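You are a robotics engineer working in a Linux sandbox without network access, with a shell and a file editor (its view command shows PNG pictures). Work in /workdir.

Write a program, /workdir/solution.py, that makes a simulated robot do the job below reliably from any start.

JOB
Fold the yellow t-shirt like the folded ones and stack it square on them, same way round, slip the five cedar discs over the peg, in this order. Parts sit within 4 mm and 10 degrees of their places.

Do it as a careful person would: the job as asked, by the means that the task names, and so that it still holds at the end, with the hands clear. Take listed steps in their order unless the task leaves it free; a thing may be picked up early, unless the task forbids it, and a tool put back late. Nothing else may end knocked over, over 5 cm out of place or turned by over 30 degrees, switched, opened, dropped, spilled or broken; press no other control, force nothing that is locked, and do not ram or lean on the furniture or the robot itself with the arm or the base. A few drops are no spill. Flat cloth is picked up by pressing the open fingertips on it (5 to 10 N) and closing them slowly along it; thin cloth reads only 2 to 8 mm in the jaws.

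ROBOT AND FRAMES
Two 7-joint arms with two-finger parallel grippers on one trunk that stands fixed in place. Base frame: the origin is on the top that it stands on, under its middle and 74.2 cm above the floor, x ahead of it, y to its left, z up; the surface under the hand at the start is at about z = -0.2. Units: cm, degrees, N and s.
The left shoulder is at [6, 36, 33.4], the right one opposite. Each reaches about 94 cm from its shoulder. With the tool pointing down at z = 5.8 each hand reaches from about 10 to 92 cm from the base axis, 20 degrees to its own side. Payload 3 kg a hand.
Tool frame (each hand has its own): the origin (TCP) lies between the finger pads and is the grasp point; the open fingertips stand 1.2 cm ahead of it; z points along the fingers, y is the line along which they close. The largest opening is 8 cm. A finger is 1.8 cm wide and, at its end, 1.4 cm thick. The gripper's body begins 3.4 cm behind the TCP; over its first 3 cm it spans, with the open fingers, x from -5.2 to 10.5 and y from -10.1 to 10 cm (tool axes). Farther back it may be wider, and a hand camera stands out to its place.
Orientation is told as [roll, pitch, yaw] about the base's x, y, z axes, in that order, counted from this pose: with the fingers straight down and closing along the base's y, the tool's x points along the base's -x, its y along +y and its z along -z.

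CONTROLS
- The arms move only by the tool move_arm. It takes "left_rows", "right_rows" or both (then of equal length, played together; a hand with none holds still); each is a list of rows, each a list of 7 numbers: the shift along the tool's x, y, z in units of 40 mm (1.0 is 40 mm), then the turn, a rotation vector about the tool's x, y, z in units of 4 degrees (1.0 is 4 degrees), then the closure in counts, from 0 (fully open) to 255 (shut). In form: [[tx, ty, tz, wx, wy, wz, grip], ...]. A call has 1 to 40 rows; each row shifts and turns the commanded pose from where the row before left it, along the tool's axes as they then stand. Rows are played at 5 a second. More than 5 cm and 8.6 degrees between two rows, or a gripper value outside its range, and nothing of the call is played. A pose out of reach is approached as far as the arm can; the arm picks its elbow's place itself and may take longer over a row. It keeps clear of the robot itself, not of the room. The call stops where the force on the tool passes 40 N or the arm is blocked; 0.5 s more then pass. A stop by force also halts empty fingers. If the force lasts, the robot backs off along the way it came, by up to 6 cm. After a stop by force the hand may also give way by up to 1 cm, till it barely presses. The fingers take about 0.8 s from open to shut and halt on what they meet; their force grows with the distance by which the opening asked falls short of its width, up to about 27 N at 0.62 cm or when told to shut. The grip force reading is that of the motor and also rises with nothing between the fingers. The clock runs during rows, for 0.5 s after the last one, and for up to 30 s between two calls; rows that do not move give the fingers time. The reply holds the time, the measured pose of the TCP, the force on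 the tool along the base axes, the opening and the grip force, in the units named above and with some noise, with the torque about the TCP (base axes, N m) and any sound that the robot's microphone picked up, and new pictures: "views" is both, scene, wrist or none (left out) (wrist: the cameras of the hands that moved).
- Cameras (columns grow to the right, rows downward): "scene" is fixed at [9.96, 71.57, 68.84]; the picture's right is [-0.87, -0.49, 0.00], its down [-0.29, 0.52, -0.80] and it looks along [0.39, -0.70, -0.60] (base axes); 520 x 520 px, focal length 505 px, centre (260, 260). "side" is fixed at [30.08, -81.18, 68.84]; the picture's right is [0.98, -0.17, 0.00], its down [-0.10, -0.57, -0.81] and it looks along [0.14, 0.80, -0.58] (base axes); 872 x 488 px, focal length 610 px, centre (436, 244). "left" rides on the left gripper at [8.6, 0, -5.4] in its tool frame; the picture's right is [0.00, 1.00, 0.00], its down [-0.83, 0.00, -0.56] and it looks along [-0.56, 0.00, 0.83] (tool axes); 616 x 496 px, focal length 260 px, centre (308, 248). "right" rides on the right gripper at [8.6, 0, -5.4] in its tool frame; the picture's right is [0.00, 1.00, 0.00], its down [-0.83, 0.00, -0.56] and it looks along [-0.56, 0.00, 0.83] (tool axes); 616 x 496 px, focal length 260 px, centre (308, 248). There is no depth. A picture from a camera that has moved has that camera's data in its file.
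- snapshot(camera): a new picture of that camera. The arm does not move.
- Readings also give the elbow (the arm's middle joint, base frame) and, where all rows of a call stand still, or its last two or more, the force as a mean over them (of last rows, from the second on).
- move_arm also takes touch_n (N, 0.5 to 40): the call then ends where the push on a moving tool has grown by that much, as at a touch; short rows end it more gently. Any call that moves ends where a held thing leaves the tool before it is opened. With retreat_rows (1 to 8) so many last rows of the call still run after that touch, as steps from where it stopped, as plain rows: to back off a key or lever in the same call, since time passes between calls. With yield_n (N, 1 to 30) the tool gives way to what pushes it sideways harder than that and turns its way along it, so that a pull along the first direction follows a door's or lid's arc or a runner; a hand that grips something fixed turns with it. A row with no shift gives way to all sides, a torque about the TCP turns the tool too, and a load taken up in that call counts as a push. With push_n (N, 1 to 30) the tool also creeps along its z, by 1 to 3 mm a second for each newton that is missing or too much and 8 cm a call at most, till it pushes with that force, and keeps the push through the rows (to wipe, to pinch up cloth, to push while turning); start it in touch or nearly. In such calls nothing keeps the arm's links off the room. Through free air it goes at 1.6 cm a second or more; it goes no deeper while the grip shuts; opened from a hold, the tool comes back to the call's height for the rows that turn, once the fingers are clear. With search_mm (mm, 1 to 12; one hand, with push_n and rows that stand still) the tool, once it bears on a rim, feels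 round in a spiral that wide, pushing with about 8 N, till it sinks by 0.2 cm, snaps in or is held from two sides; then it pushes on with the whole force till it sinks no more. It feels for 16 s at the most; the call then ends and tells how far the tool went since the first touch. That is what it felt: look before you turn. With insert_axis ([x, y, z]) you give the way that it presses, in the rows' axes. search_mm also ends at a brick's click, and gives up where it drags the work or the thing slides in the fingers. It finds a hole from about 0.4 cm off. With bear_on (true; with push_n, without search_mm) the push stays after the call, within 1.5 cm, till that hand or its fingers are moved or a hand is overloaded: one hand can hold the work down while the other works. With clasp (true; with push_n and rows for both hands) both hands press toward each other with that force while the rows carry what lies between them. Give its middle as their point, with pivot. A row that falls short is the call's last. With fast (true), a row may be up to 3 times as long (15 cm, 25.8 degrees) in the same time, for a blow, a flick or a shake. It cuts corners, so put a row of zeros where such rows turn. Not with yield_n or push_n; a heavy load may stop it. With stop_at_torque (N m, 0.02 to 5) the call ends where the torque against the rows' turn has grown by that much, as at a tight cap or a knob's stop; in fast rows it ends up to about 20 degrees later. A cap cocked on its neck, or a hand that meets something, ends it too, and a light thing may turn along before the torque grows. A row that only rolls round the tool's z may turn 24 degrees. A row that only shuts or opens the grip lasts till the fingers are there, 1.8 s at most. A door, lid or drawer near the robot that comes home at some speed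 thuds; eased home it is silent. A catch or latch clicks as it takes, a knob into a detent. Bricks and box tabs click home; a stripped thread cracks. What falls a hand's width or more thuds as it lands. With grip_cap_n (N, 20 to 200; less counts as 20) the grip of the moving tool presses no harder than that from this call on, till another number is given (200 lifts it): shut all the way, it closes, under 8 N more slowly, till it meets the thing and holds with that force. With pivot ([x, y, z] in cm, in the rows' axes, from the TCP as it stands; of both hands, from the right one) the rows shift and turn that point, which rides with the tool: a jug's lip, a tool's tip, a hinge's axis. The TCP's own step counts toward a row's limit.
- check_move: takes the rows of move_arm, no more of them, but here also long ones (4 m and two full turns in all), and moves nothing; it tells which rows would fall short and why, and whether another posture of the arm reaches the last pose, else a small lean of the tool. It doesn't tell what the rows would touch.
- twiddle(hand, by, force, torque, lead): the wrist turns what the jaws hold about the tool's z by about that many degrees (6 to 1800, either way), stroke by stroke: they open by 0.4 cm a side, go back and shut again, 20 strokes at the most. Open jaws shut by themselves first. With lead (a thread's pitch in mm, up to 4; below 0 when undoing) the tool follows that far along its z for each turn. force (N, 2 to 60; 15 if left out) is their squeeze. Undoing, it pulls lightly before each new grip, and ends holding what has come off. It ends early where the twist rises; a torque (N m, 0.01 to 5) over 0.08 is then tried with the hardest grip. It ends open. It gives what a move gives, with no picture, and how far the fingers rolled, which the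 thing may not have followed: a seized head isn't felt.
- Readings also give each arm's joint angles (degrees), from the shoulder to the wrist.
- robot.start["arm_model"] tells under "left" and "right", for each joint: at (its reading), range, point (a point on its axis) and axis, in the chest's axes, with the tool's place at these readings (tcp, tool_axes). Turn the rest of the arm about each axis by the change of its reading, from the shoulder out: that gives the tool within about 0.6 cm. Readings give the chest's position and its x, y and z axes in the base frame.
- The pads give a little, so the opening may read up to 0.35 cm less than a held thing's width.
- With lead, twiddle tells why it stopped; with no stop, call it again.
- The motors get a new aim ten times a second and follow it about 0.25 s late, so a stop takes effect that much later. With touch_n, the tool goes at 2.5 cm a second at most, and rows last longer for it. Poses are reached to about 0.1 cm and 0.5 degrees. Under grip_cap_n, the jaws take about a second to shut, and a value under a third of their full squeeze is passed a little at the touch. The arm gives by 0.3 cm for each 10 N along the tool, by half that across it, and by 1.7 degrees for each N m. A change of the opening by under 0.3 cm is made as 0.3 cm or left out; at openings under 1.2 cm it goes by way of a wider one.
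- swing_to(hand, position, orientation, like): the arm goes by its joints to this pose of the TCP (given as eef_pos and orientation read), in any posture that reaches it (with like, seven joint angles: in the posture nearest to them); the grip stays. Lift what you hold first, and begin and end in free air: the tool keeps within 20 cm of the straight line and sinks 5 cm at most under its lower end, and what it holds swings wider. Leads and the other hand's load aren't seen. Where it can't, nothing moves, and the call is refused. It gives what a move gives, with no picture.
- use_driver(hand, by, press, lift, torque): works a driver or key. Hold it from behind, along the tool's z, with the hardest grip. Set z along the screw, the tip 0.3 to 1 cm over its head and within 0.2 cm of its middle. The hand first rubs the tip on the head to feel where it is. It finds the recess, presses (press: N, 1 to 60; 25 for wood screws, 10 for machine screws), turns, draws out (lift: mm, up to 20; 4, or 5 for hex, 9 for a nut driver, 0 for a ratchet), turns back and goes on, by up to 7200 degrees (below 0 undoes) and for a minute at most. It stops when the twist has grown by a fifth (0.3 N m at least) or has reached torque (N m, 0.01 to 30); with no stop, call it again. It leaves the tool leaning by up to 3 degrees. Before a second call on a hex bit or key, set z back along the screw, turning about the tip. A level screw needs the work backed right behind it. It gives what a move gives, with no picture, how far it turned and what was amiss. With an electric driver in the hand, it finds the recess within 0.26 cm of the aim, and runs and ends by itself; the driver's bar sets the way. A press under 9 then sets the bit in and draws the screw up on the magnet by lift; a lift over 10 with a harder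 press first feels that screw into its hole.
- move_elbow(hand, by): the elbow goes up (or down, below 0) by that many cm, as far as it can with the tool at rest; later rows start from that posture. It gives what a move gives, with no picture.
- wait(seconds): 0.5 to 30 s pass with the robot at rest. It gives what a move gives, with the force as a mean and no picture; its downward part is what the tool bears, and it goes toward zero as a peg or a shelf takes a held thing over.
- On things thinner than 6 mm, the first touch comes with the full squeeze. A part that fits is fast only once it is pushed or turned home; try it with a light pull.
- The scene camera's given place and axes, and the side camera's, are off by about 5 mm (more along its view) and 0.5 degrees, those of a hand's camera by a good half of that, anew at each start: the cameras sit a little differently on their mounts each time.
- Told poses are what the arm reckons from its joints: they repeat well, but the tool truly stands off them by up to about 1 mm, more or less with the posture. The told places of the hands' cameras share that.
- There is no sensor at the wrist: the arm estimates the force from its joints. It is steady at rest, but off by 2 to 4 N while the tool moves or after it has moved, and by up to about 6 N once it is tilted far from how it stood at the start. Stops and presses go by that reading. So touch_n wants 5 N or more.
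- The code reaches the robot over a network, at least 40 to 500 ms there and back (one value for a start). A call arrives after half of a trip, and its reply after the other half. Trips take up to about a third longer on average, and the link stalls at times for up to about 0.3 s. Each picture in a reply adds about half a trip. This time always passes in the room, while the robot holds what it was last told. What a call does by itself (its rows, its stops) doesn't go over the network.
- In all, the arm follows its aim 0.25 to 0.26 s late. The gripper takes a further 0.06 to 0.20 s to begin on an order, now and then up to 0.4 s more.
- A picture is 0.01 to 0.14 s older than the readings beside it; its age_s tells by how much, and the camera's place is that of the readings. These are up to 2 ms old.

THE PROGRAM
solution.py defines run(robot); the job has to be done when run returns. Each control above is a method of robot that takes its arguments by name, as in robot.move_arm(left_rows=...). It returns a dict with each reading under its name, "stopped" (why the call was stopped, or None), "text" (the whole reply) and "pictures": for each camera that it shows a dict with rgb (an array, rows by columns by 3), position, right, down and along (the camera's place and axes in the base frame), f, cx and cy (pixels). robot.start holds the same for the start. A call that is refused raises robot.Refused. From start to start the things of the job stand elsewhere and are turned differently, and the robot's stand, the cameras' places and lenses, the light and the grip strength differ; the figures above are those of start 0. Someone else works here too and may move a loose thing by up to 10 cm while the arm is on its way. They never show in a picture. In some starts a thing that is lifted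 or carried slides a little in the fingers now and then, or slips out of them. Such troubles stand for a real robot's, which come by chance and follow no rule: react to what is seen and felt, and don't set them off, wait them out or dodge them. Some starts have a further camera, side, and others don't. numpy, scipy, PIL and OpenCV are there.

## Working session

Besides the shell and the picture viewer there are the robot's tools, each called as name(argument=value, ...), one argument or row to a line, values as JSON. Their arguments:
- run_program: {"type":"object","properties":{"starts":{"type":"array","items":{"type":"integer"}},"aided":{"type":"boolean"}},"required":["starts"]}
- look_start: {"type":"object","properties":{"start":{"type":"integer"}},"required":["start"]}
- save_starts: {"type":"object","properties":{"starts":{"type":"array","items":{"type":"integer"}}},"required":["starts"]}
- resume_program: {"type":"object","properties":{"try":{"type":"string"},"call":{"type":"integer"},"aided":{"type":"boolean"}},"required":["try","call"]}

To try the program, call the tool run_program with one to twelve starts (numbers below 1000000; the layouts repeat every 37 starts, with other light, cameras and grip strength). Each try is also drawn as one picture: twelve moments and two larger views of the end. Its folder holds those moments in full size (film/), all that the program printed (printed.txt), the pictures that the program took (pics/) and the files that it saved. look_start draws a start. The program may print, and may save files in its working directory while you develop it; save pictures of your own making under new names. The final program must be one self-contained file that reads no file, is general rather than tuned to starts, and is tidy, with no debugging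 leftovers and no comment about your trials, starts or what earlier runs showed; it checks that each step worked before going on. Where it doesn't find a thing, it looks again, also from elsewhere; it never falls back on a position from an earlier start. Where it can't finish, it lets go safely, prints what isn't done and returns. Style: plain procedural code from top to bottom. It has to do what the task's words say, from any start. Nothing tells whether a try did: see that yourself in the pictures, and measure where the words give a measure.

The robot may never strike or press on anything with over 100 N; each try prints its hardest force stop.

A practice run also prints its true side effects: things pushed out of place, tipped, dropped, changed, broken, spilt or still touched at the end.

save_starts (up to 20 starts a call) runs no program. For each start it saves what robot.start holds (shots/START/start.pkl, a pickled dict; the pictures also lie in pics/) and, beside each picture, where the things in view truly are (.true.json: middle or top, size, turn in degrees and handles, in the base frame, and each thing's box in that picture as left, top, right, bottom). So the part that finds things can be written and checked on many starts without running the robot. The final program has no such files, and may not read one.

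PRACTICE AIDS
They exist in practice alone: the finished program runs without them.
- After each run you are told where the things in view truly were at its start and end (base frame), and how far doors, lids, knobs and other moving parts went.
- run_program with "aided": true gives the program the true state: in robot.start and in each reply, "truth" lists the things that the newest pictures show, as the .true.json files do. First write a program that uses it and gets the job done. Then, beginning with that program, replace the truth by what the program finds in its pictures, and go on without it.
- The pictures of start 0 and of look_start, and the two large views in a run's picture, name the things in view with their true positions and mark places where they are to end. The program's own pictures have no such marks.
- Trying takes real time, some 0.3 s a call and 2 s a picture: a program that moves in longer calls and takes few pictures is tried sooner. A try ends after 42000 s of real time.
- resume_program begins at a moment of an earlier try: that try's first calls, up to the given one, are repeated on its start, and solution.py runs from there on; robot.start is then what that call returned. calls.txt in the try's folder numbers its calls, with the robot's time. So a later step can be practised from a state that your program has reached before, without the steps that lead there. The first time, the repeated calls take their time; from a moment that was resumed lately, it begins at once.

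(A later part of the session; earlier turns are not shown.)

```bash
cd /workdir && cat src_v1/4_plan.py src/5_shirt.py src/7_run.py
```

```text
# ---------------------------------------------------------------- planning holds and lays

def pair(left, right, height, rolls=(0,)):
    """Both hands' poses at two points, with the cameras outward and the wrists leaning apart, and their leeway.

    rolls are further leans across the hands' line, to choose from."""
    line, width = heading(left - right), length(left - right)
    stop, room = {}, [(115 - abs(wrap(line - 90))) / 6, width - 6]
    leans = [(lean, least, roll) for roll in rolls for lean, least in ((10, 22), (20, 0), (0, 28), (-12, 38))]
    for hand, point, outward in (("left", left, line), ("right", right, line + 180)):
        poses = np.array([place(hand, point, world["table_z"] + height, outward + 180, roll + lean * unit(outward))
                          for lean, _, roll in leans])
        rooms = np.minimum(leeway(hand, poses), [width - least for _, least, _ in leans])
        best = np.argmax(np.minimum(rooms, 2.5), axis=0)[None]
        stop[hand] = np.take_along_axis(poses, best[..., None], 0)[0]
        room.append(np.take_along_axis(rooms, best, 0)[0])
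    return stop, np.min(room, axis=0)


def left_first(a, b):
    return abs(wrap(heading(a - b) - 95)) < 90


def pinch_room(a, b, either_way=True):
    first = np.expand_dims(left_first(a, b) | (not either_way), -1)
    room = pair(np.where(first, a, b), np.where(first, b, a), PINCH_Z)[1]
    return np.min([room, 2 * sample(world["free"], a) - 3, 2 * sample(world["free"], b) - 3], axis=0)


def strain(room):
    return 1.4 * np.maximum(0, 2.5 - room) ** 2


def placements(shape, lines):
    """Frames (origin, toward the left hand, toward the trailing cloth) in which a shape lies on bare table, and their cost."""
    x, y, line, side = (g.ravel() for g in np.meshgrid(np.arange(-16, 11, 2), np.arange(-16, 17, 2), lines, (-90, 90)))
    frames = np.stack([out_of(world["work"], np.c_[x, y]), unit(line), unit(line + side)], 1)
    frames[:, 0] = out_of(frames, -(shape.min(0) + shape.max(0)) / 2)
    cost = 8 * np.mean(np.maximum(0, 1.5 - sample(world["free"], out_of(frames, shape))) ** 2, axis=1)
    keep = cost < cost.min() + 25
    return frames[keep], (cost + 0.02 * np.hypot(x, y))[keep]


def lay_stop(frames, width, behind, height, roll=0):
    ends = [out_of(frames, (side * width / 2, behind)) for side in (1, -1)]
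    return pair(*ends, height, [-r * frames[..., 2, :] for r in (roll, ROLL - roll, -ROLL)])


def plan_lay(held, face, then):
    """Where to lay the shirt down when the hands hold these two points of it (left, right).

    face is 1 if the flat shirt's u and v are counted as seen from its front, -1 if from its back, and 0 if
    either side may end up on top. then(lands) gives the cost of the steps that follow, from where points land."""
    width = length(held[0] - held[1])
    hold = frame_at(held.mean(0), heading(held[0] - held[1]))
    hold[2] *= np.sign(into(hold, np.array([0, 21.0]))[1])

    def hanging(points):
        along, down = np.moveaxis(into(hold, np.asarray(points, float)), -1, 0)
        return np.stack([along, abs(down) - 1], -1)

    shape = hanging(SHIRT_RIM[::2])
    drop = shape[:, 1].max() + 1
    frames, cost = placements(shape, np.arange(30, 151, 10))
    cost = cost + 30 * (face * np.linalg.det(frames[:, 1:]) * np.linalg.det(hold[1:]) < 0)
    room = np.minimum(lay_stop(frames, width, 0, LAY_Z, ROLL)[1], lay_stop(frames, width, 0, LAY_Z + 7, ROLL)[1])
    order = np.argsort(cost + 3 * strain(room))[:1500]
    frames, cost, room = frames[order], cost[order], room[order]
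    cost = cost + then(lambda point: out_of(frames, hanging(point)))
    plans = []
    for short in (-3, 0, 3, 6, 9):
        rooms = np.minimum(room, lay_stop(frames, width + 2, drop - short, drop + 4)[1])
        costs = cost + 3 * strain(rooms) + 1000 * (rooms < 0) + 0.12 * (short + 3) ** 2
        best = np.argmin(costs)
        plans.append({"cost": costs[best], "frame": frames[best], "width": width, "drop": drop, "run": drop - short})
    return min(plans, key=lambda plan: plan["cost"])


def side_of(name, side):
    return LANDMARKS[name] * (side, 1)


def crease_ends(side):
    u = world["pile"]["size"][1] / 2 - 0.25
    return np.array([[side * u, 1.3], [side * u, np.interp(u, *HALF_SHIRT[[6, 5]].T) - 1.3]])


def cross_ends():
    """Where the left and the right hand lift the shirt once its sides are folded."""
    depth, width = world["pile"]["size"]
    return np.array([[side * (width / 2 - 3.9), SHIRT[:, 1].max() - depth - 0.5] for side in (1, -1)])


def later_cost(step, side, lands):
    """How hard the steps after this one will be, given where the shirt's points land."""
    def cost(a, b):
        return np.minimum(strain(pinch_room(lands(a), lands(b))), 60)

    if step == "sleeves":
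        return np.minimum(*[cost(side_of("hem", s), side_of("sleeve", -s))
                            + 20 * ~left_first(lands(side_of("hem", s)), lands(side_of("sleeve", -s))) for s in (1, -1)])
    if step == "diagonal":
        return cost(side_of("hem", side), side_of("shoulder", side))
    if step == "edge":
        return np.minimum(cost(*crease_ends(1)), cost(*crease_ends(-1)))
    return 2 * cost(*crease_ends(-side)) + 3 * strain(pinch_room(*map(lands, cross_ends()), False))


def pinch_spot(shirt, lie, point, inward=None):
    """Where to pinch a point of the shirt's rim, and how far the outline misses it there."""
    ring = unit(np.arange(0, 360, 10))
    if inward is None:
        inward = unit(heading((in_shirt(point + 2.5 * ring) > 0) @ ring))
        expected, within = on_table(lie, [point, point + inward])
        found = shirt["outline"][np.argmin(length(shirt["outline"] - (expected + 4 * (expected - within))))]
        return found + 1.5 * inward_from(shirt, found), length(found - expected)
    steps = np.arange(-4, 8, 0.2)
    line = on_table(lie, point + steps[:, None] * inward)
    first = np.argmax(sample(shirt["depth"], line) > 1.2)
    return line[first], abs(steps[first])


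def holds_on(shirt, lie):
    """The two-handed holds that this lie offers, each a step on the way to the first side fold."""
    face = face_of(lie, shirt)
    choices = [("sleeves", 1, [side_of("sleeve", 1), side_of("sleeve", -1)])]
    for side in (1, -1):
        choices += [("diagonal", side, [side_of("hem", side), side_of("sleeve", -side)]),
                    ("edge", side, [side_of("hem", side), side_of("shoulder", side)])]
        if face == 1 and all(past_crease(lie, crease_ends(side)) < -3):
            choices.append(("crease", side, crease_ends(side)))
    holds = []
    for step, side, held in choices:
        inward = np.array([[0, 1], [0, -1]]) if step == "crease" else [None, None]
        spots, misses = zip(*[pinch_spot(shirt, lie, point, way) for point, way in zip(held, inward)])
        room = pinch_room(*spots)
        if room < 0 or max(misses) > 3.9 or not all(lies_single(lie, point) for point in held):
            continue
        order = [0, 1] if left_first(*spots) else [1, 0]
        holds.append({"step": step, "side": side, "held": np.array(held)[order], "spots": np.array(spots)[order],
                      "face": face * (step in ("edge", "crease")),
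                      "cost": 45 * STEPS.index(step) + 2 * strain(room) + 4 * sum(np.maximum(0, np.array(misses) - 1) ** 2)})
    return sorted(holds, key=lambda hold: hold["cost"])


def best_hold(shirt, lie, last):
    best = None
    for hold in holds_on(shirt, lie):
        hold["cost"] += 40 * last.count(hold["step"])
        if best is None or hold["cost"] < best["cost"]:
            hold["lay"] = plan_lay(hold["held"], hold["face"], lambda lands: later_cost(hold["step"], hold["side"], lands))
            hold["cost"] += hold["lay"]["cost"]
            if hold["lay"]["cost"] < 1000 and (best is None or hold["cost"] < best["cost"]):
                best = hold
    return best


def hold_by_tips(shirt):
    """Two far-apart corners of a shirt whose lie isn't known."""
    tips, best = tips_of(shirt)[:6], None
    for blunt_a, a, _ in tips:
        for blunt_b, b, _ in tips:
            if length(a - b) > 33 and left_first(a, b) and pinch_room(a, b) > 0:
                cost = 60 * (blunt_a + blunt_b) - length(a - b) + strain(pinch_room(a, b))
                if best is None or cost < best["cost"]:
                    best = {"step": "tips", "spots": np.array([a, b]), "cost": cost}
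    if best:
        best["lay"] = plan_lay(np.array([side_of("hem", 1), side_of("sleeve", -1)]), 0, lambda lands: later_cost("diagonal", 1, lands))
    return best if best and best["lay"]["cost"] < 1000 else None


def plan_trail(hand):
    """Stops along which one hand trails the hanging shirt out, so that both its ends can be pinched."""
    shape = np.array([[-24, 0], [-10, 5], [-10, -5], [5, 9], [5, -9], [22, 6], [22, -6]], float)
    frames, cost = placements(shape, np.arange(30, 171, 10))
    cost = cost + sum(np.minimum(strain(pinch_room(out_of(frames, (20, t)), out_of(frames, (-22, 0)))), 30) for t in (-5, 5))
    now, way, plans = pose(hand), 1 if hand == "right" else -1, []
    for run in (48, 40, 30, 20, 10):
        line = heading(frames[:, 1])
        yaw = line + 180 * (hand == "left")
        low = place(hand, out_of(frames, (-22 * way, 0)), world["table_z"] + LAY_Z, yaw, -10 * unit(yaw))
        high = place(hand, out_of(frames, ((run - 22) * way, 0)), world["table_z"] + 53, yaw, -10 * unit(yaw))
        room = np.minimum(leeway(hand, low), leeway(hand, high))
        costs = cost + 3 * strain(room) + 1000 * (room < 0) + 2 * (48 - run)
        plans.append((costs.min(), high[np.argmin(costs)], low[np.argmin(costs)]))
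    high, low = min(plans, key=lambda plan: plan[0])[1:]
    return [{hand: q} for q in (raised(now, max(0, world["table_z"] + 30 - now[2])), high, low)]


# ---------------------------------------------------------------- handling the shirt

def has_cloth(hand):
    return world["gap"][hand] == 0 and reading(hand, "finger_gap") > 0.08


def pinch(stop, opening=3.0):
    """Press the open fingertips on the cloth and close them slowly. True if every hand has cloth."""
    above = {hand: raised(q, 13) for hand, q in stop.items()}
    if len(stop) == 2:
        line = stop["left"][:2] - stop["right"][:2]
        wide = {"left": above["left"] + np.r_[np.clip(40 - length(line), 0, 12) * unit(heading(line)), 0, 0, 0, 0], "right": above["right"]}
        if not (travel({"left": (2 * pose("left") + wide["left"]) / 3, "right": above["right"]}, wide, gap=opening)
                and go({hand: raised(q, 7) for hand, q in stop.items()}, stop, speed=16)):
            return False
    else:
        if not (travel(above, gap=opening) and go({hand: raised(q, 4) for hand, q in stop.items()})):
            return False
        go(stop, speed=2.5, touch_n=9)
    closing = np.linspace(opening, 0, int(opening / 0.75) + 1)
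    grip(stop, [opening] * 2 + list(closing) + [0], push_n=6.5)
    if min(reading(hand, "finger_force") for hand in stop) < 15:
        grip(stop, [0] * 3)
    return all(map(has_cloth, stop))


def carry(*stops, **options):
    return go(*stops, **options) and all(map(has_cloth, stops[0]))


def trail_out(hand):
    """Let the shirt hang from one hand, then trail it out along the table."""
    stops = plan_trail(hand)
    other = HANDS[hand == "left"]
    if length(pose(other)[:3] - rest_pose(other)[:3]) > 2:
        look_from({other: rest_pose(other)})
    if carry(*stops[:2], speed=30, turn=60) or has_cloth(hand):
        go(stops[2])
    let_go([hand], 3)


def give_up_hold():
    """After a hold went wrong, get the shirt back onto the table and the hands off it."""
    holding = [hand for hand in HANDS if has_cloth(hand)]
    high = holding and pose(holding[-1])[2] > world["table_z"] + 6
    keep = holding[-1:] if high else []
    others = [hand for hand in HANDS if hand not in keep and world["gap"][hand] < 8]
    if others:
        let_go(others, 4)
    if keep:
        trail_out(keep[0])
    return False


def lay_stops(frame, width, run, drop, rise=0.0):
    """The way down from a hanging hold: along a slope, so that the cloth is laid behind the hands."""
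    return [lay_stop(frame, width, behind, rise + height, roll)[0]
            for behind, height, roll in [(run, drop + 4, 0), (3, LAY_Z + 3, ROLL), (0, LAY_Z, ROLL)]]


def lift_and_lay(hold):
    """Pinch two points, let the shirt hang taut between them, and lay it down as planned."""
    lay, spots = hold["lay"], hold["spots"]
    frame, run, height = lay["frame"], lay["run"], lay["drop"] + 4
    width = length(spots[0] - spots[1]) - 1.5
    if hold["step"] != "tips":
        width = np.clip(width, lay["width"] - 6, lay["width"] - 1)
    if not (pinch(pair(*spots, PINCH_Z)[0])
            and carry(pair(*spots, 14)[0], lay_stop(frame, width, run, height)[0], speed=28, turn=55)):
        return give_up_hold()
    spread = np.r_[(lay["width"] + 2.5 - width) / 2 * frame[1], 0, 0, 0, 0]
    go({"left": pose("left") + spread, "right": pose("right") - spread}, speed=1.6, touch_n=5)
    width = length(pose("left")[:2] - pose("right")[:2]) - 0.8
    if not (all(map(has_cloth, HANDS)) and carry(*lay_stops(frame, width, run, lay["drop"]))):
        return give_up_hold()
    let_go(HANDS, 3)
    return True


def lift_by_a_tip(shirt, missed):
    """Pinch the sharpest corner of a heap, deeper after each miss, and trail the shirt out by it."""
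    choices = []
    for blunt, point, inward in tips_of(shirt):
        for hand in HANDS:
            yaws = heading(inward) + np.array([0, 180, 30, -30, 60, -60])
            for lean in (0, 15, -15):
                poses = place(hand, point + missed * inward, world["table_z"] + PINCH_Z, yaws, -lean * unit(yaws))
                costs = 100 * blunt + 3 * strain(leeway(hand, poses)) + np.arange(6) + abs(lean) / 10 + 20 * (hand == "left")
                choices.append((costs.min(), hand, poses[np.argmin(costs)]))
    if not choices:
        return False
    hand, q = min(choices, key=lambda choice: choice[0])[1:]
    if hand == "left":
        look_from({"right": rest_pose("right")})
    if not pinch({hand: q}, 3.4):
        return give_up_hold()
    trail_out(hand)
    return True


def fold_first_side():
    """Open the shirt out, hold by hold, until it lies face up with one side folded under. Gives its lie."""
    done, missed = [], 0
    while world["moves_left"] > 0:
        world["moves_left"] -= 1
        shirt = look_at_shirt()
        if shirt is None:
            return None
        error, lie = fit_shirt(shirt)
        hold = best_hold(shirt, lie, done[-3:-1]) if error < 0.75 else None
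        if hold is None and done[-2:] != ["tips", "tips"]:
            hold = hold_by_tips(shirt)
        done.append(hold["step"] if hold else "trail")
        if hold is None:
            missed = 0 if lift_by_a_tip(shirt, missed) else missed + 1
        elif lift_and_lay(hold) and hold["step"] == "crease":
            frame, side = hold["lay"]["frame"], hold["side"]
            turn = heading(frame[1]) - heading(hold["held"][0] - hold["held"][1])
            origin = out_of(frame_at(out_of(frame, (0, -1)), turn), -hold["held"].mean(0))
            return np.r_[origin, turn, 90 - 90 * side, abs(hold["held"][0, 0])]
    return None


def fold_second_side(lie):
    """Check the first fold, then lift the other side at its crease and lay it so that its flap goes under."""
    shirt = look_at_shirt()
    if shirt is None:
        return None
    side = -np.sign(unit(lie[3])[0])
    error, lie = refine(lie, shirt)
    if error > 0.9 or abs(past_crease(lie, crease_ends(-side))).max() > 2.5:
        return None
    spots = np.array([pinch_spot(shirt, lie, point, np.array([0, way]))[0] for point, way in zip(crease_ends(side), (1, -1))])
    spots = spots if left_first(*spots) else spots[::-1]
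    inward = -side * unit(lie[2])
    frame = np.array([spots.mean(0) + 1.0 * inward, unit(heading(spots[0] - spots[1])), inward])
    width, strip = length(spots[0] - spots[1]) - 0.3, world["pile"]["size"][1]
    rising = [lay_stop(frame, width, behind, height)[0] for behind, height in [(1, 6), (strip / 2, strip - 3), (strip - 1, strip + 0.5)]]
    if not (pinch(pair(*spots, PINCH_Z)[0]) and carry(*rising) and carry(*lay_stops(frame, width, strip - 2, strip - 4.5), speed=14)):
        give_up_hold()
        return None
    let_go(HANDS, 3)
    return lie[2]


def stack_on_pile(turn):
    """Check the strip, lift it across its middle, and lay it on the pile with the hem half underneath."""
    look_at_pile()
    shirt = look_at_shirt()
    if shirt is None:
        return False
    strip, size = box_of(shirt["outline"], turn)
    depth, width = world["pile"]["size"]
    if abs(size[0] - width) > 4 or abs(size[1] - SHIRT[:, 1].max()) > 4:
        return False
    spots = out_of(strip, cross_ends() - (0, SHIRT[:, 1].max() - size[1] / 2))
    pile = world["pile"]["frame"]
    frame = np.array([out_of(pile, (depth / 2 - WIDE_PINCH / 2, 0.3)), pile[2], -pile[1]])
    stops = lay_stops(frame, length(spots[0] - spots[1]) + 0.5, depth - 1.5, depth - 2, PILE_TOP)
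    if not (pinch(pair(*spots, PINCH_Z + 0.2)[0], WIDE_PINCH)
            and carry(pair(*spots, depth + 12)[0], {hand: raised(q, 5) for hand, q in stops[0].items()}) and carry(*stops, speed=14)):
        return give_up_hold()
    # The rear fingers stroke the pinched loop over, so that it lies flat.
    grip(HANDS, [2.5])
    stroked = {hand: pose(hand) + np.r_[4.5 * pile[1], 0.3, 0, 0, 0] for hand in HANDS}
    go(stroked, speed=8)
    go({hand: raised(pose(hand), 8) for hand in HANDS})
    return True


def fault_on_pile():
    """Look at the shirt on the pile. Gives it, and by how many cm it is worst out of square with the others."""
    shirt = find_shirt(over_pile(), PILE_TOP + 1.2)
    if shirt is None:
        return None, np.inf
    pile, size = world["pile"]["frame"], world["pile"]["size"] + 0.7
    outline = into(pile, shirt["outline"])
    edges = np.array([-outline.min(0), outline.max(0)]) - size / 2
    dot = np.inf if shirt["dot"] is None else abs(into(pile, shirt["dot"])[1])
    return shirt, max(abs(edges).max(), abs(edges.sum(0)).max(), dot)


def fold_shirt():
    """Fold the shirt and stack it, beginning again where a step went wrong. True if it lies on the pile."""
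    while world["moves_left"] > 0:
        lie = fold_first_side()
        turn = None if lie is None else fold_second_side(lie)
        if turn is not None and stack_on_pile(turn):
            shirt, fault = fault_on_pile()
            return shirt is not None
    return False


# ---------------------------------------------------------------- the job

def run(robot):
    world.update(robot=robot, reply=robot.start, gap=dict.fromkeys(HANDS, 8), table_z=0.0, obstacles={}, moves_left=12)
    if not survey():
        print("Not done: the pile, the peg or the shirt wasn't found. The shirt isn't folded and the discs aren't on the peg.")
    elif not fold_shirt():
        print("Not done: the shirt isn't folded and stacked, and the discs aren't on the peg.")
    elif not thread_discs():
        print("Not done: not all five discs are on the peg.")
    look_from({hand: clear_of_work(hand) for hand in HANDS})
```

```bash
cd /workdir && cat src/2_vision.py src/3_model.py
```

```text
# ---------------------------------------------------------------- seeing

def eye_pose(hand, spot, height, yaw, tilt=0.0):
    """The pose with the hand's camera over a spot, looking down, or by tilt degrees ahead."""
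    q = place(hand, spot, world["table_z"] + height, yaw, unit(yaw) * (34.2 - tilt))
    q[..., :3] -= tool_axes(q) @ CAMERA
    return q


def picture(hand):
    return world["robot"].snapshot(camera=hand)["pictures"][hand]


def seen_at(pic, points):
    """The colours that a hand's picture shows at these points, and whether it sees them past its open fingers."""
    rays = points - pic["position"]
    ahead = np.maximum(rays @ np.asarray(pic["along"]), 1e-3)
    right, down = rays @ np.asarray(pic["right"]) / ahead, rays @ np.asarray(pic["down"]) / ahead
    col, row = pic["cx"] + pic["f"] * right - 0.5, pic["cy"] + pic["f"] * down - 0.5
    smooth = cv2.GaussianBlur(pic["rgb"].astype(np.float32), (0, 0), 0.7)
    rgb = cv2.remap(smooth, col.astype(np.float32), row.astype(np.float32), cv2.INTER_LINEAR) + 4
    seen = (col > 1) & (col < smooth.shape[1] - 2) & (row > 1) & (down < 0.7) & ((down < 0.26) | (abs(right) < 0.3))
    return rgb, seen


def top_view(pic, height):
    return seen_at(pic, np.dstack([CELLS, np.full(CELLS.shape[:2], world["table_z"] + height)]))


def redness(rgb):
    return (rgb[..., 0] - rgb[..., 1]) / np.maximum(rgb[..., 0], rgb[..., 1])


def yellowness(rgb):
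    return 1 - rgb[..., 2] / rgb[..., 1] - 1.3 * abs(redness(rgb))


def tidied(mask, operation, size):
    kernel = cv2.getStructuringElement(cv2.MORPH_ELLIPSE, (int(size * PX) | 1,) * 2)
    return cv2.morphologyEx(mask.astype(np.uint8), operation, kernel) > 0


def largest(mask):
    labels, count = ndimage.label(mask)
    return labels == 1 + np.argmax(np.bincount(labels.ravel())[1:]) if count else mask


def area(mask):
    return mask.sum() / PX ** 2


def outline_of(mask):
    contours = cv2.findContours(mask.astype(np.uint8), cv2.RETR_EXTERNAL, cv2.CHAIN_APPROX_NONE)[0]
    return resample(MAP_CORNER + max(contours, key=len)[:, 0, ::-1] / PX, 0.7)


def box_of(outline, angle):
    """The rectangle that an outline follows best, as a frame (x within 45 degrees of angle) and its size."""
    angles = angle + np.arange(-45, 45, 0.5)
    spans = [np.percentile(outline @ unit(angles + turn).T, [7, 93], axis=0) for turn in (0, 90)]
    best = np.argmin(np.diff(spans[0], axis=0) * np.diff(spans[1], axis=0))
    frame = frame_at((0, 0), angles[best])
    low, high = into(frame, outline).min(0), into(frame, outline).max(0)
    return frame_at(out_of(frame, (low + high) / 2), angles[best]), high - low


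def find_pile(pic):
    """The top folded shirt: a frame whose x runs from its collar to its fold, and its size."""
    rgb, seen = top_view(pic, 4.2)
    green = -redness(rgb)
    bright = seen & (rgb[..., 1] > 0.4 * np.percentile(rgb[..., 1][seen], 80)) & (rgb[..., 1] > 0.9 * rgb[..., 2])
    level = (np.percentile(green[bright], 40) + np.sort(green[bright])[-150 * PX ** 2:].min()) / 2
    labels, count = ndimage.label(tidied(bright & (green > level), cv2.MORPH_OPEN, 0.8))
    for label in 1 + np.flatnonzero(np.bincount(labels.ravel())[1:] > 200 * PX ** 2):
        mask = ndimage.binary_fill_holes(labels == label)
        frame, size = box_of(outline_of(mask), 0)
        if size[0] < size[1]:
            frame, size = box_of(outline_of(mask), heading(frame[2]))
        if size[0] < 30 and area(mask) > 0.7 * size.prod():
            along = into(frame, CELLS[mask])[:, 0]
            if np.sum(along > size[0] / 2 - 2) < np.sum(along < 2 - size[0] / 2):
                frame = frame_at(frame[0], heading(-frame[1]))
            return {"frame": frame, "size": size, "mask": mask, "whole": seen[tidied(mask, cv2.MORPH_DILATE, 2)].all()}
    return None


def find_shirt(pic, height=0.5):
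    """The yellow shirt as seen from above, with the place of the red dot of its print if that shows."""
    rgb, seen = top_view(pic, height)
    yellow = yellowness(rgb)
    lit = seen & (world["on_table"] > -4) & (rgb[..., 1] > 25)
    if area(lit) < 150:
        return None
    cloth = np.sort(yellow[lit])[-100 * PX ** 2]
    wood = min(np.median(yellow[lit & (yellow > -0.03) & (yellow < cloth - 0.2)]), 0.25) if cloth > 0.35 else 1
    mask = tidied(lit & (yellow > (cloth + wood) / 2), cv2.MORPH_OPEN, 0.6)
    tint = redness(rgb) - np.median(redness(rgb)[lit])
    printed = tidied(mask, cv2.MORPH_DILATE, 5) & lit & (abs(tint) > 0.15) & (world["free"] > 1) & (rgb.max(-1) > 50)
    printed &= (tint < 0) | (rgb[..., 0] > 0.7 * np.median(rgb[..., 0][lit]))
    mask = ndimage.binary_fill_holes(largest(tidied(mask | tidied(printed, cv2.MORPH_OPEN, 0.6), cv2.MORPH_CLOSE, 1.4)))
    if area(mask) < 100:
        return None
    dot = largest(tidied(mask & (redness(rgb) > np.median(redness(rgb)[mask]) + 0.25), cv2.MORPH_OPEN, 1.0))
    return {"mask": mask, "depth": depth_in(mask), "outline": outline_of(mask), "rgb": rgb,
            "dot": CELLS[dot].mean(0) if area(dot) > 3 else None,
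            "whole": seen[tidied(mask, cv2.MORPH_DILATE, 1)].all()}


def ring_of(grid, radius):
    """A map's values on a circle round each cell."""
    return np.array([np.roll(grid, shift, (0, 1)) for shift in np.round(unit(np.arange(0, 360, 30)) * radius * PX).astype(int)])


def peaks_of(score, least):
    peaks = (score == ndimage.maximum_filter(score, 3 * PX)) & (score > least)
    spots = []
    for peak, top in sorted(zip(CELLS[peaks].tolist(), score[peaks]), key=lambda found: -found[1]):
        weights = np.maximum(0, score - top / 2) * (length(CELLS - peak) < 1.2)
        spots.append(np.average(CELLS.reshape(-1, 2), axis=0, weights=weights.ravel()))
    return spots


def find_peg(pic, near, within):
    """The peg, from a picture taken about straight above it: a spot of pale wood with the brown board all round."""
    rgb, seen = top_view(pic, near[2] - world["table_z"])
    pale = np.log(cv2.GaussianBlur(np.maximum(2 * rgb[..., 1] - rgb[..., 2], 4), (0, 0), 0.15 * PX))
    score = pale - ring_of(pale, 1.6).max(0)
    spots = peaks_of(score * (seen & (length(CELLS - near[:2]) < within) & (rgb[..., 2] < 0.85 * rgb[..., 0])), 0.2)
    return np.r_[spots[0], near[2]] if spots else None


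def find_discs(pic, height=2.2, on_rim=False):
    """The middles of orange rings whose tops are at about this height over the table, or of any small orange spots."""
    rgb, seen = top_view(pic, height)
    orange = cv2.GaussianBlur(rgb[..., 0] - rgb[..., 1], (0, 0), 0.12 * PX) * seen
    ring, around = np.sort(ring_of(orange, 1.2), axis=0), np.sort(ring_of(orange, DISC_RADIUS + 0.9), axis=0)
    score = np.minimum(ring[1] - orange, 1.3 * (ring[1] - around[6])) / (abs(ring[6]) + 15)
    if on_rim:
        spot = cv2.GaussianBlur(orange, (0, 0), 0.8 * PX)
        score = 1.25 * (spot - around[10]) / (abs(spot) + 15) * ring_of(seen, 3).all(0)
    return peaks_of(score * (world["on_table"] > 0), 0.25)


def find_edge(pic, middle, angle, reach):
    """The table's edge that lies toward angle from a spot: its outward normal and its offset along that."""
    best = (-np.inf, None, None)
    offsets = np.arange(8, 60, 0.5)
    for normal in angle + np.arange(-8, 8.1, 1):
        points = out_of(frame_at(middle, normal), np.stack(np.meshgrid(offsets, np.arange(-reach, reach), indexing="ij"), -1))
        rgb, seen = seen_at(pic, np.dstack([points, np.full(points.shape[:2], world["table_z"])]))
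        wood = np.minimum(yellowness(rgb), 0.15) + 0.1 * np.log(rgb[..., 1])
        drop = np.where(seen[:-3] & seen[3:], np.clip(wood[:-3] - wood[3:], -0.3, 0.3), 0).mean(1)
        drop = ndimage.gaussian_filter1d(drop, 1)
        if drop.max() > best[0]:
            best = (drop.max(), unit(normal), middle @ unit(normal) + offsets[np.argmax(drop)] + 0.75)
    return best[1:]


def map_table(pics):
    """Note where the table ends, which part of it is bare, and the middle of the room for folding."""
    pile = world["pile"]["frame"]
    far, far_at = find_edge(pics["right"], out_of(pile, (-5, -40)), heading(pile[1]), 22)
    side, side_at = find_edge(pics["right"], out_of(pile, (-8, -40)), heading(far) - 90, 20)
    world["on_table"] = np.minimum(far_at - CELLS @ far, side_at - CELLS @ side).astype(np.float32)
    world["work"] = frame_at(np.linalg.solve([far, side], [far_at - 20, (side_at + pile[0] @ side + 10) / 2]), heading(far))
    views = {hand: top_view(pic, 0.5) for hand, pic in pics.items()}
    nearer = length(CELLS - pics["left"]["position"][:2]) < length(CELLS - pics["right"]["position"][:2]) + 20
    things = np.zeros(CELLS.shape[:2], bool)
    for hand, share in (("left", nearer), ("right", ~(nearer & views["left"][1]))):
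        rgb, seen = views[hand]
        seen = seen & (world["on_table"] > 1.5)
        things |= seen & share & (redness(rgb) > np.median(redness(rgb)[seen]) + 0.14) & (rgb[..., 0] > 35)
    labels = ndimage.label(tidied(things, cv2.MORPH_OPEN, 1.0))[0]
    things = (labels > 0) & (np.bincount(labels.ravel())[labels] > 25 * PX ** 2)
    stack = tidied(world["pile"]["mask"], cv2.MORPH_DILATE, 1.5)
    bare = ~(things | tidied(stack, cv2.MORPH_DILATE, 3))
    for x, y, radius, foot, top in POSTS:
        bare &= (CELLS[..., 0] > x + min(radius, 9)) | (abs(CELLS[..., 1] - y) > radius)
    world.update(bare=depth_in(bare), free=np.minimum(depth_in(bare), world["on_table"]))
    world["obstacles"].update(low=(depth_in(things), 3.0), pile=(depth_in(stack), 5.0))


def bare_spot(room):
    """A pose of the right hand just over the table, where there is room and both hands reach."""
    room = np.minimum(room, 13) - 0.05 * length(CELLS - world["peg"][:2])
    spots = CELLS[::PX, ::PX][((room > 1) & (CELLS[..., 1] < world["peg"][1]))[::PX, ::PX]]
    poses = {hand: place(hand, spots, world["table_z"] + 3.2, heading(spots - SHOULDER[hand][:2]) + 2 * MID_YAW[hand]) for hand in HANDS}
    return poses["right"][np.argmax(sample(room, spots) + 5 * np.minimum(leeway("right", poses["right"]), 4)
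                                    + 0.5 * np.minimum(leeway("left", poses["left"]), 4))]


def feel_table(shirt):
    """Find the table's height with the right hand's fingertips."""
    q = bare_spot(np.minimum(world["free"], -shirt["depth"]))
    look_from({"left": rest_pose("left"), "right": raised(q, 14)})
    if go({"right": q}, gap=3):
        for _ in range(4):
            if touch_down("right", raised(q, -4.5)):
                grip(["right"], [3] * 5, push_n=9)
            if reading("right", "ft_force")[2] > 5.5:
                world["table_z"] = pose("right")[2] - TIP
                return go({"right": raised(q, 14)})
    return False


def look_from(stop):
    """Lift the hands off the work and bring them to these poses with open fingers."""
    if not travel({hand: clear_of_work(hand) for hand in stop}, stop, gap=8):
        for hand in 2 * list(stop):
            if not is_at(hand, stop[hand]):
                swing(hand, stop[hand])


def rest_pose(hand):
    return place(hand, (46, 26) if hand == "left" else (30, -66), 34, -60 if hand == "left" else 30)


def survey():
    """Find the pile, the peg, the table's edges and height, and the room to work in."""
    for spot, beside in [((48, 12), (6, 0)), ((55, 28), (8, 3)), ((45, -8), (8, -3)), ((35, 20), (3, 0)), ((60, 5), (7, 0))]:
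        look_from({"left": eye_pose("left", spot, 52, 0, 8), "right": eye_pose("right", np.add(spot, (0, -50)), 50, 0, 8)})
        pile = find_pile(picture("left"))
        if pile is None:
            continue
        ahead = frame_at(pile["frame"][0], wrap(4 * heading(pile["frame"][1])) / 4)
        before_pile = out_of(ahead, np.subtract((-pile["size"][0] / 2, 0), beside))
        look_from({"left": eye_pose("left", before_pile, 48, heading(ahead[1]), 12),
                   "right": eye_pose("right", out_of(ahead, (-2, -46)), 52, heading(ahead[1]), 10)})
        pics = {hand: picture(hand) for hand in HANDS}
        pile, peg = find_pile(pics["left"]), find_peg(pics["left"], np.r_[before_pile, PEG_TOP], 9)
        if pile is None or peg is None:
            continue
        world.update(pile=pile, peg=peg)
        map_table(pics)
        shirt = find_shirt(pics["right"]) or look_at_shirt()
        if shirt and feel_table(shirt) and look_at_pile():
            world["peg"][2] = world["table_z"] + PEG_TOP
            map_table(pics)
            return True
    return False


def over_pile():
    """The left hand's picture from straight above the pile."""
    pile = world["pile"]["frame"]
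    look_from({"right": rest_pose("right"), "left": eye_pose("left", pile[0], 44, heading(pile[1]), 6)})
    return picture("left")


def look_at_pile():
    pile = find_pile(over_pile())
    if pile and pile["whole"]:
        world["pile"] = pile
    return pile is world["pile"]


def look_at_shirt():
    """See the whole shirt from above with the right hand's camera, from several places if need be."""
    for hand, limit in (("left", 75), ("right", 115)):
        if np.abs(reading(hand, "joint angles")[:5:2]).max() > limit:
            look_from({"left": rest_pose("left"), "right": rest_pose("right")})
            swing(hand, rest_pose(hand))
    work, shirt = world["work"], None
    spots = [out_of(work, offset) for offset in [(0, 0), (0, 25), (-12, -15), (10, -10)]]
    for spot in spots:
        if shirt:
            spot = (shirt["outline"].min(0) + shirt["outline"].max(0)) / 2
        look_from({"left": rest_pose("left"), "right": eye_pose("right", spot, 50, heading(work[1]), 10)})
        shirt = find_shirt(picture("right"))
        if shirt and shirt["whole"]:
            break
    return shirt


# ---------------------------------------------------------------- how the shirt lies

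SHIRT_RIM = resample(SHIRT, 1.5)
SHIRT_DEPTH = depth_in(region(SHIRT + (40, 0)))


def in_shirt(points):
    return sample(SHIRT_DEPTH, points + (40, 0))


def past_crease(lie, points):
    """A lie is [x, y, turn, crease angle, crease offset]: the flat shirt, folded once along a line, on the table."""
    return (points - (0, 21)) @ unit(lie[3]) - lie[4]


def mirrored(lie, points):
    return points - 2 * past_crease(lie, points)[..., None] * unit(lie[3])


def on_table(lie, points):
    points = np.asarray(points, float)
    return out_of(frame_at(lie[:2], lie[2]), np.where(past_crease(lie, points)[..., None] > 0, mirrored(lie, points), points))


def misfit(lie, shirt):
    rim = into(frame_at(lie[:2], lie[2]), shirt["outline"][::2])
    inside = np.minimum(np.maximum(in_shirt(rim), in_shirt(mirrored(lie, rim))), -past_crease(lie, rim) - 0.3)
    outside = np.minimum(sample(shirt["depth"], on_table(lie, SHIRT_RIM)), 0)
    dot = 0 if shirt["dot"] is None else max(0, length(on_table(lie, DOT) - shirt["dot"]) - 1.5)
    return np.r_[inside, outside, [dot] * 8]


def refine(lie, shirt):
    for scale in (2.0, 0.7):
        lie = optimize.least_squares(misfit, lie, args=(shirt,), loss="cauchy", f_scale=scale, x_scale=[1, 1, 3, 3, 1], max_nfev=20).x
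    return np.minimum(abs(misfit(lie, shirt)), 4).mean(), lie


def fit_shirt(shirt):
    """The lie that explains the shirt's outline best, and its mean error."""
    angles = np.arange(0, 360, 5)
    rays = unit(angles)
    seen = (shirt["outline"] @ rays.T).max(0)
    turned = (np.arange(len(angles)) - np.arange(len(angles))[:, None]) % len(angles)
    guesses = []
    for angle in range(0, 360, 10):
        for offset in range(0, 28, 2):
            extent = (on_table([0, 0, 0, angle, offset], SHIRT_RIM) @ rays.T).max(0)
            gaps = seen - extent[turned]
            shifts = 2 * gaps @ rays / len(angles)
            errors = abs(gaps - shifts @ rays.T).mean(1)
            for turn in np.flatnonzero((errors < np.roll(errors, 1)) & (errors <= np.roll(errors, -1)) & (errors < 2.2)):
                lie = np.r_[shifts[turn], angles[turn], angle, offset]
                guesses.append((np.minimum(abs(misfit(lie, shirt)), 4).mean(), lie))
    starts = []
    for error, lie in sorted(guesses, key=lambda guess: guess[0]):
        if len(starts) < 10 and all(abs(wrap(lie[2:4] - other[2:4])).max() > 25 for other in starts):
            starts.append(lie)
    return min([refine(lie, shirt) for lie in starts], key=lambda fit: fit[0], default=(np.inf, None))


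def face_of(lie, shirt):
    """1 if the main part of the shirt lies face up, -1 if face down, 0 if that can't be seen."""
    part = -1 if past_crease(lie, DOT) > 0 else 1
    if abs(past_crease(lie, DOT)) < 1:
        return 0
    if shirt["dot"] is not None:
        return part
    return -part if in_shirt(mirrored(lie, DOT)) < -1 else 0


def lies_single(lie, point):
    return abs(past_crease(lie, point)) < 3 or in_shirt(mirrored(lie, point)) < -1.5


def inward_from(shirt, point):
    ring = unit(np.arange(0, 360, 10))
    return unit(heading(np.clip(sample(shirt["depth"], point + 2.5 * ring) + 0.3, 0, 0.6) @ ring))


def tips_of(shirt):
    """Corners that stick out of the outline, sharpest first: (bluntness, where to pinch, inward direction)."""
    outline = shirt["outline"]
    blunt = sample(cv2.GaussianBlur(shirt["mask"].astype(np.float32), (0, 0), 3.0 * PX), outline)
    corners = np.flatnonzero(blunt == ndimage.minimum_filter1d(blunt, 13, mode="wrap"))
    tips = [(blunt[i], outline[i], inward_from(shirt, outline[i])) for i in corners[np.argsort(blunt[corners])]]
    return [(b, point + 1.4 * inward, inward) for b, point, inward in tips if sample(world["free"], point + 1.4 * inward) > 1.5]
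```

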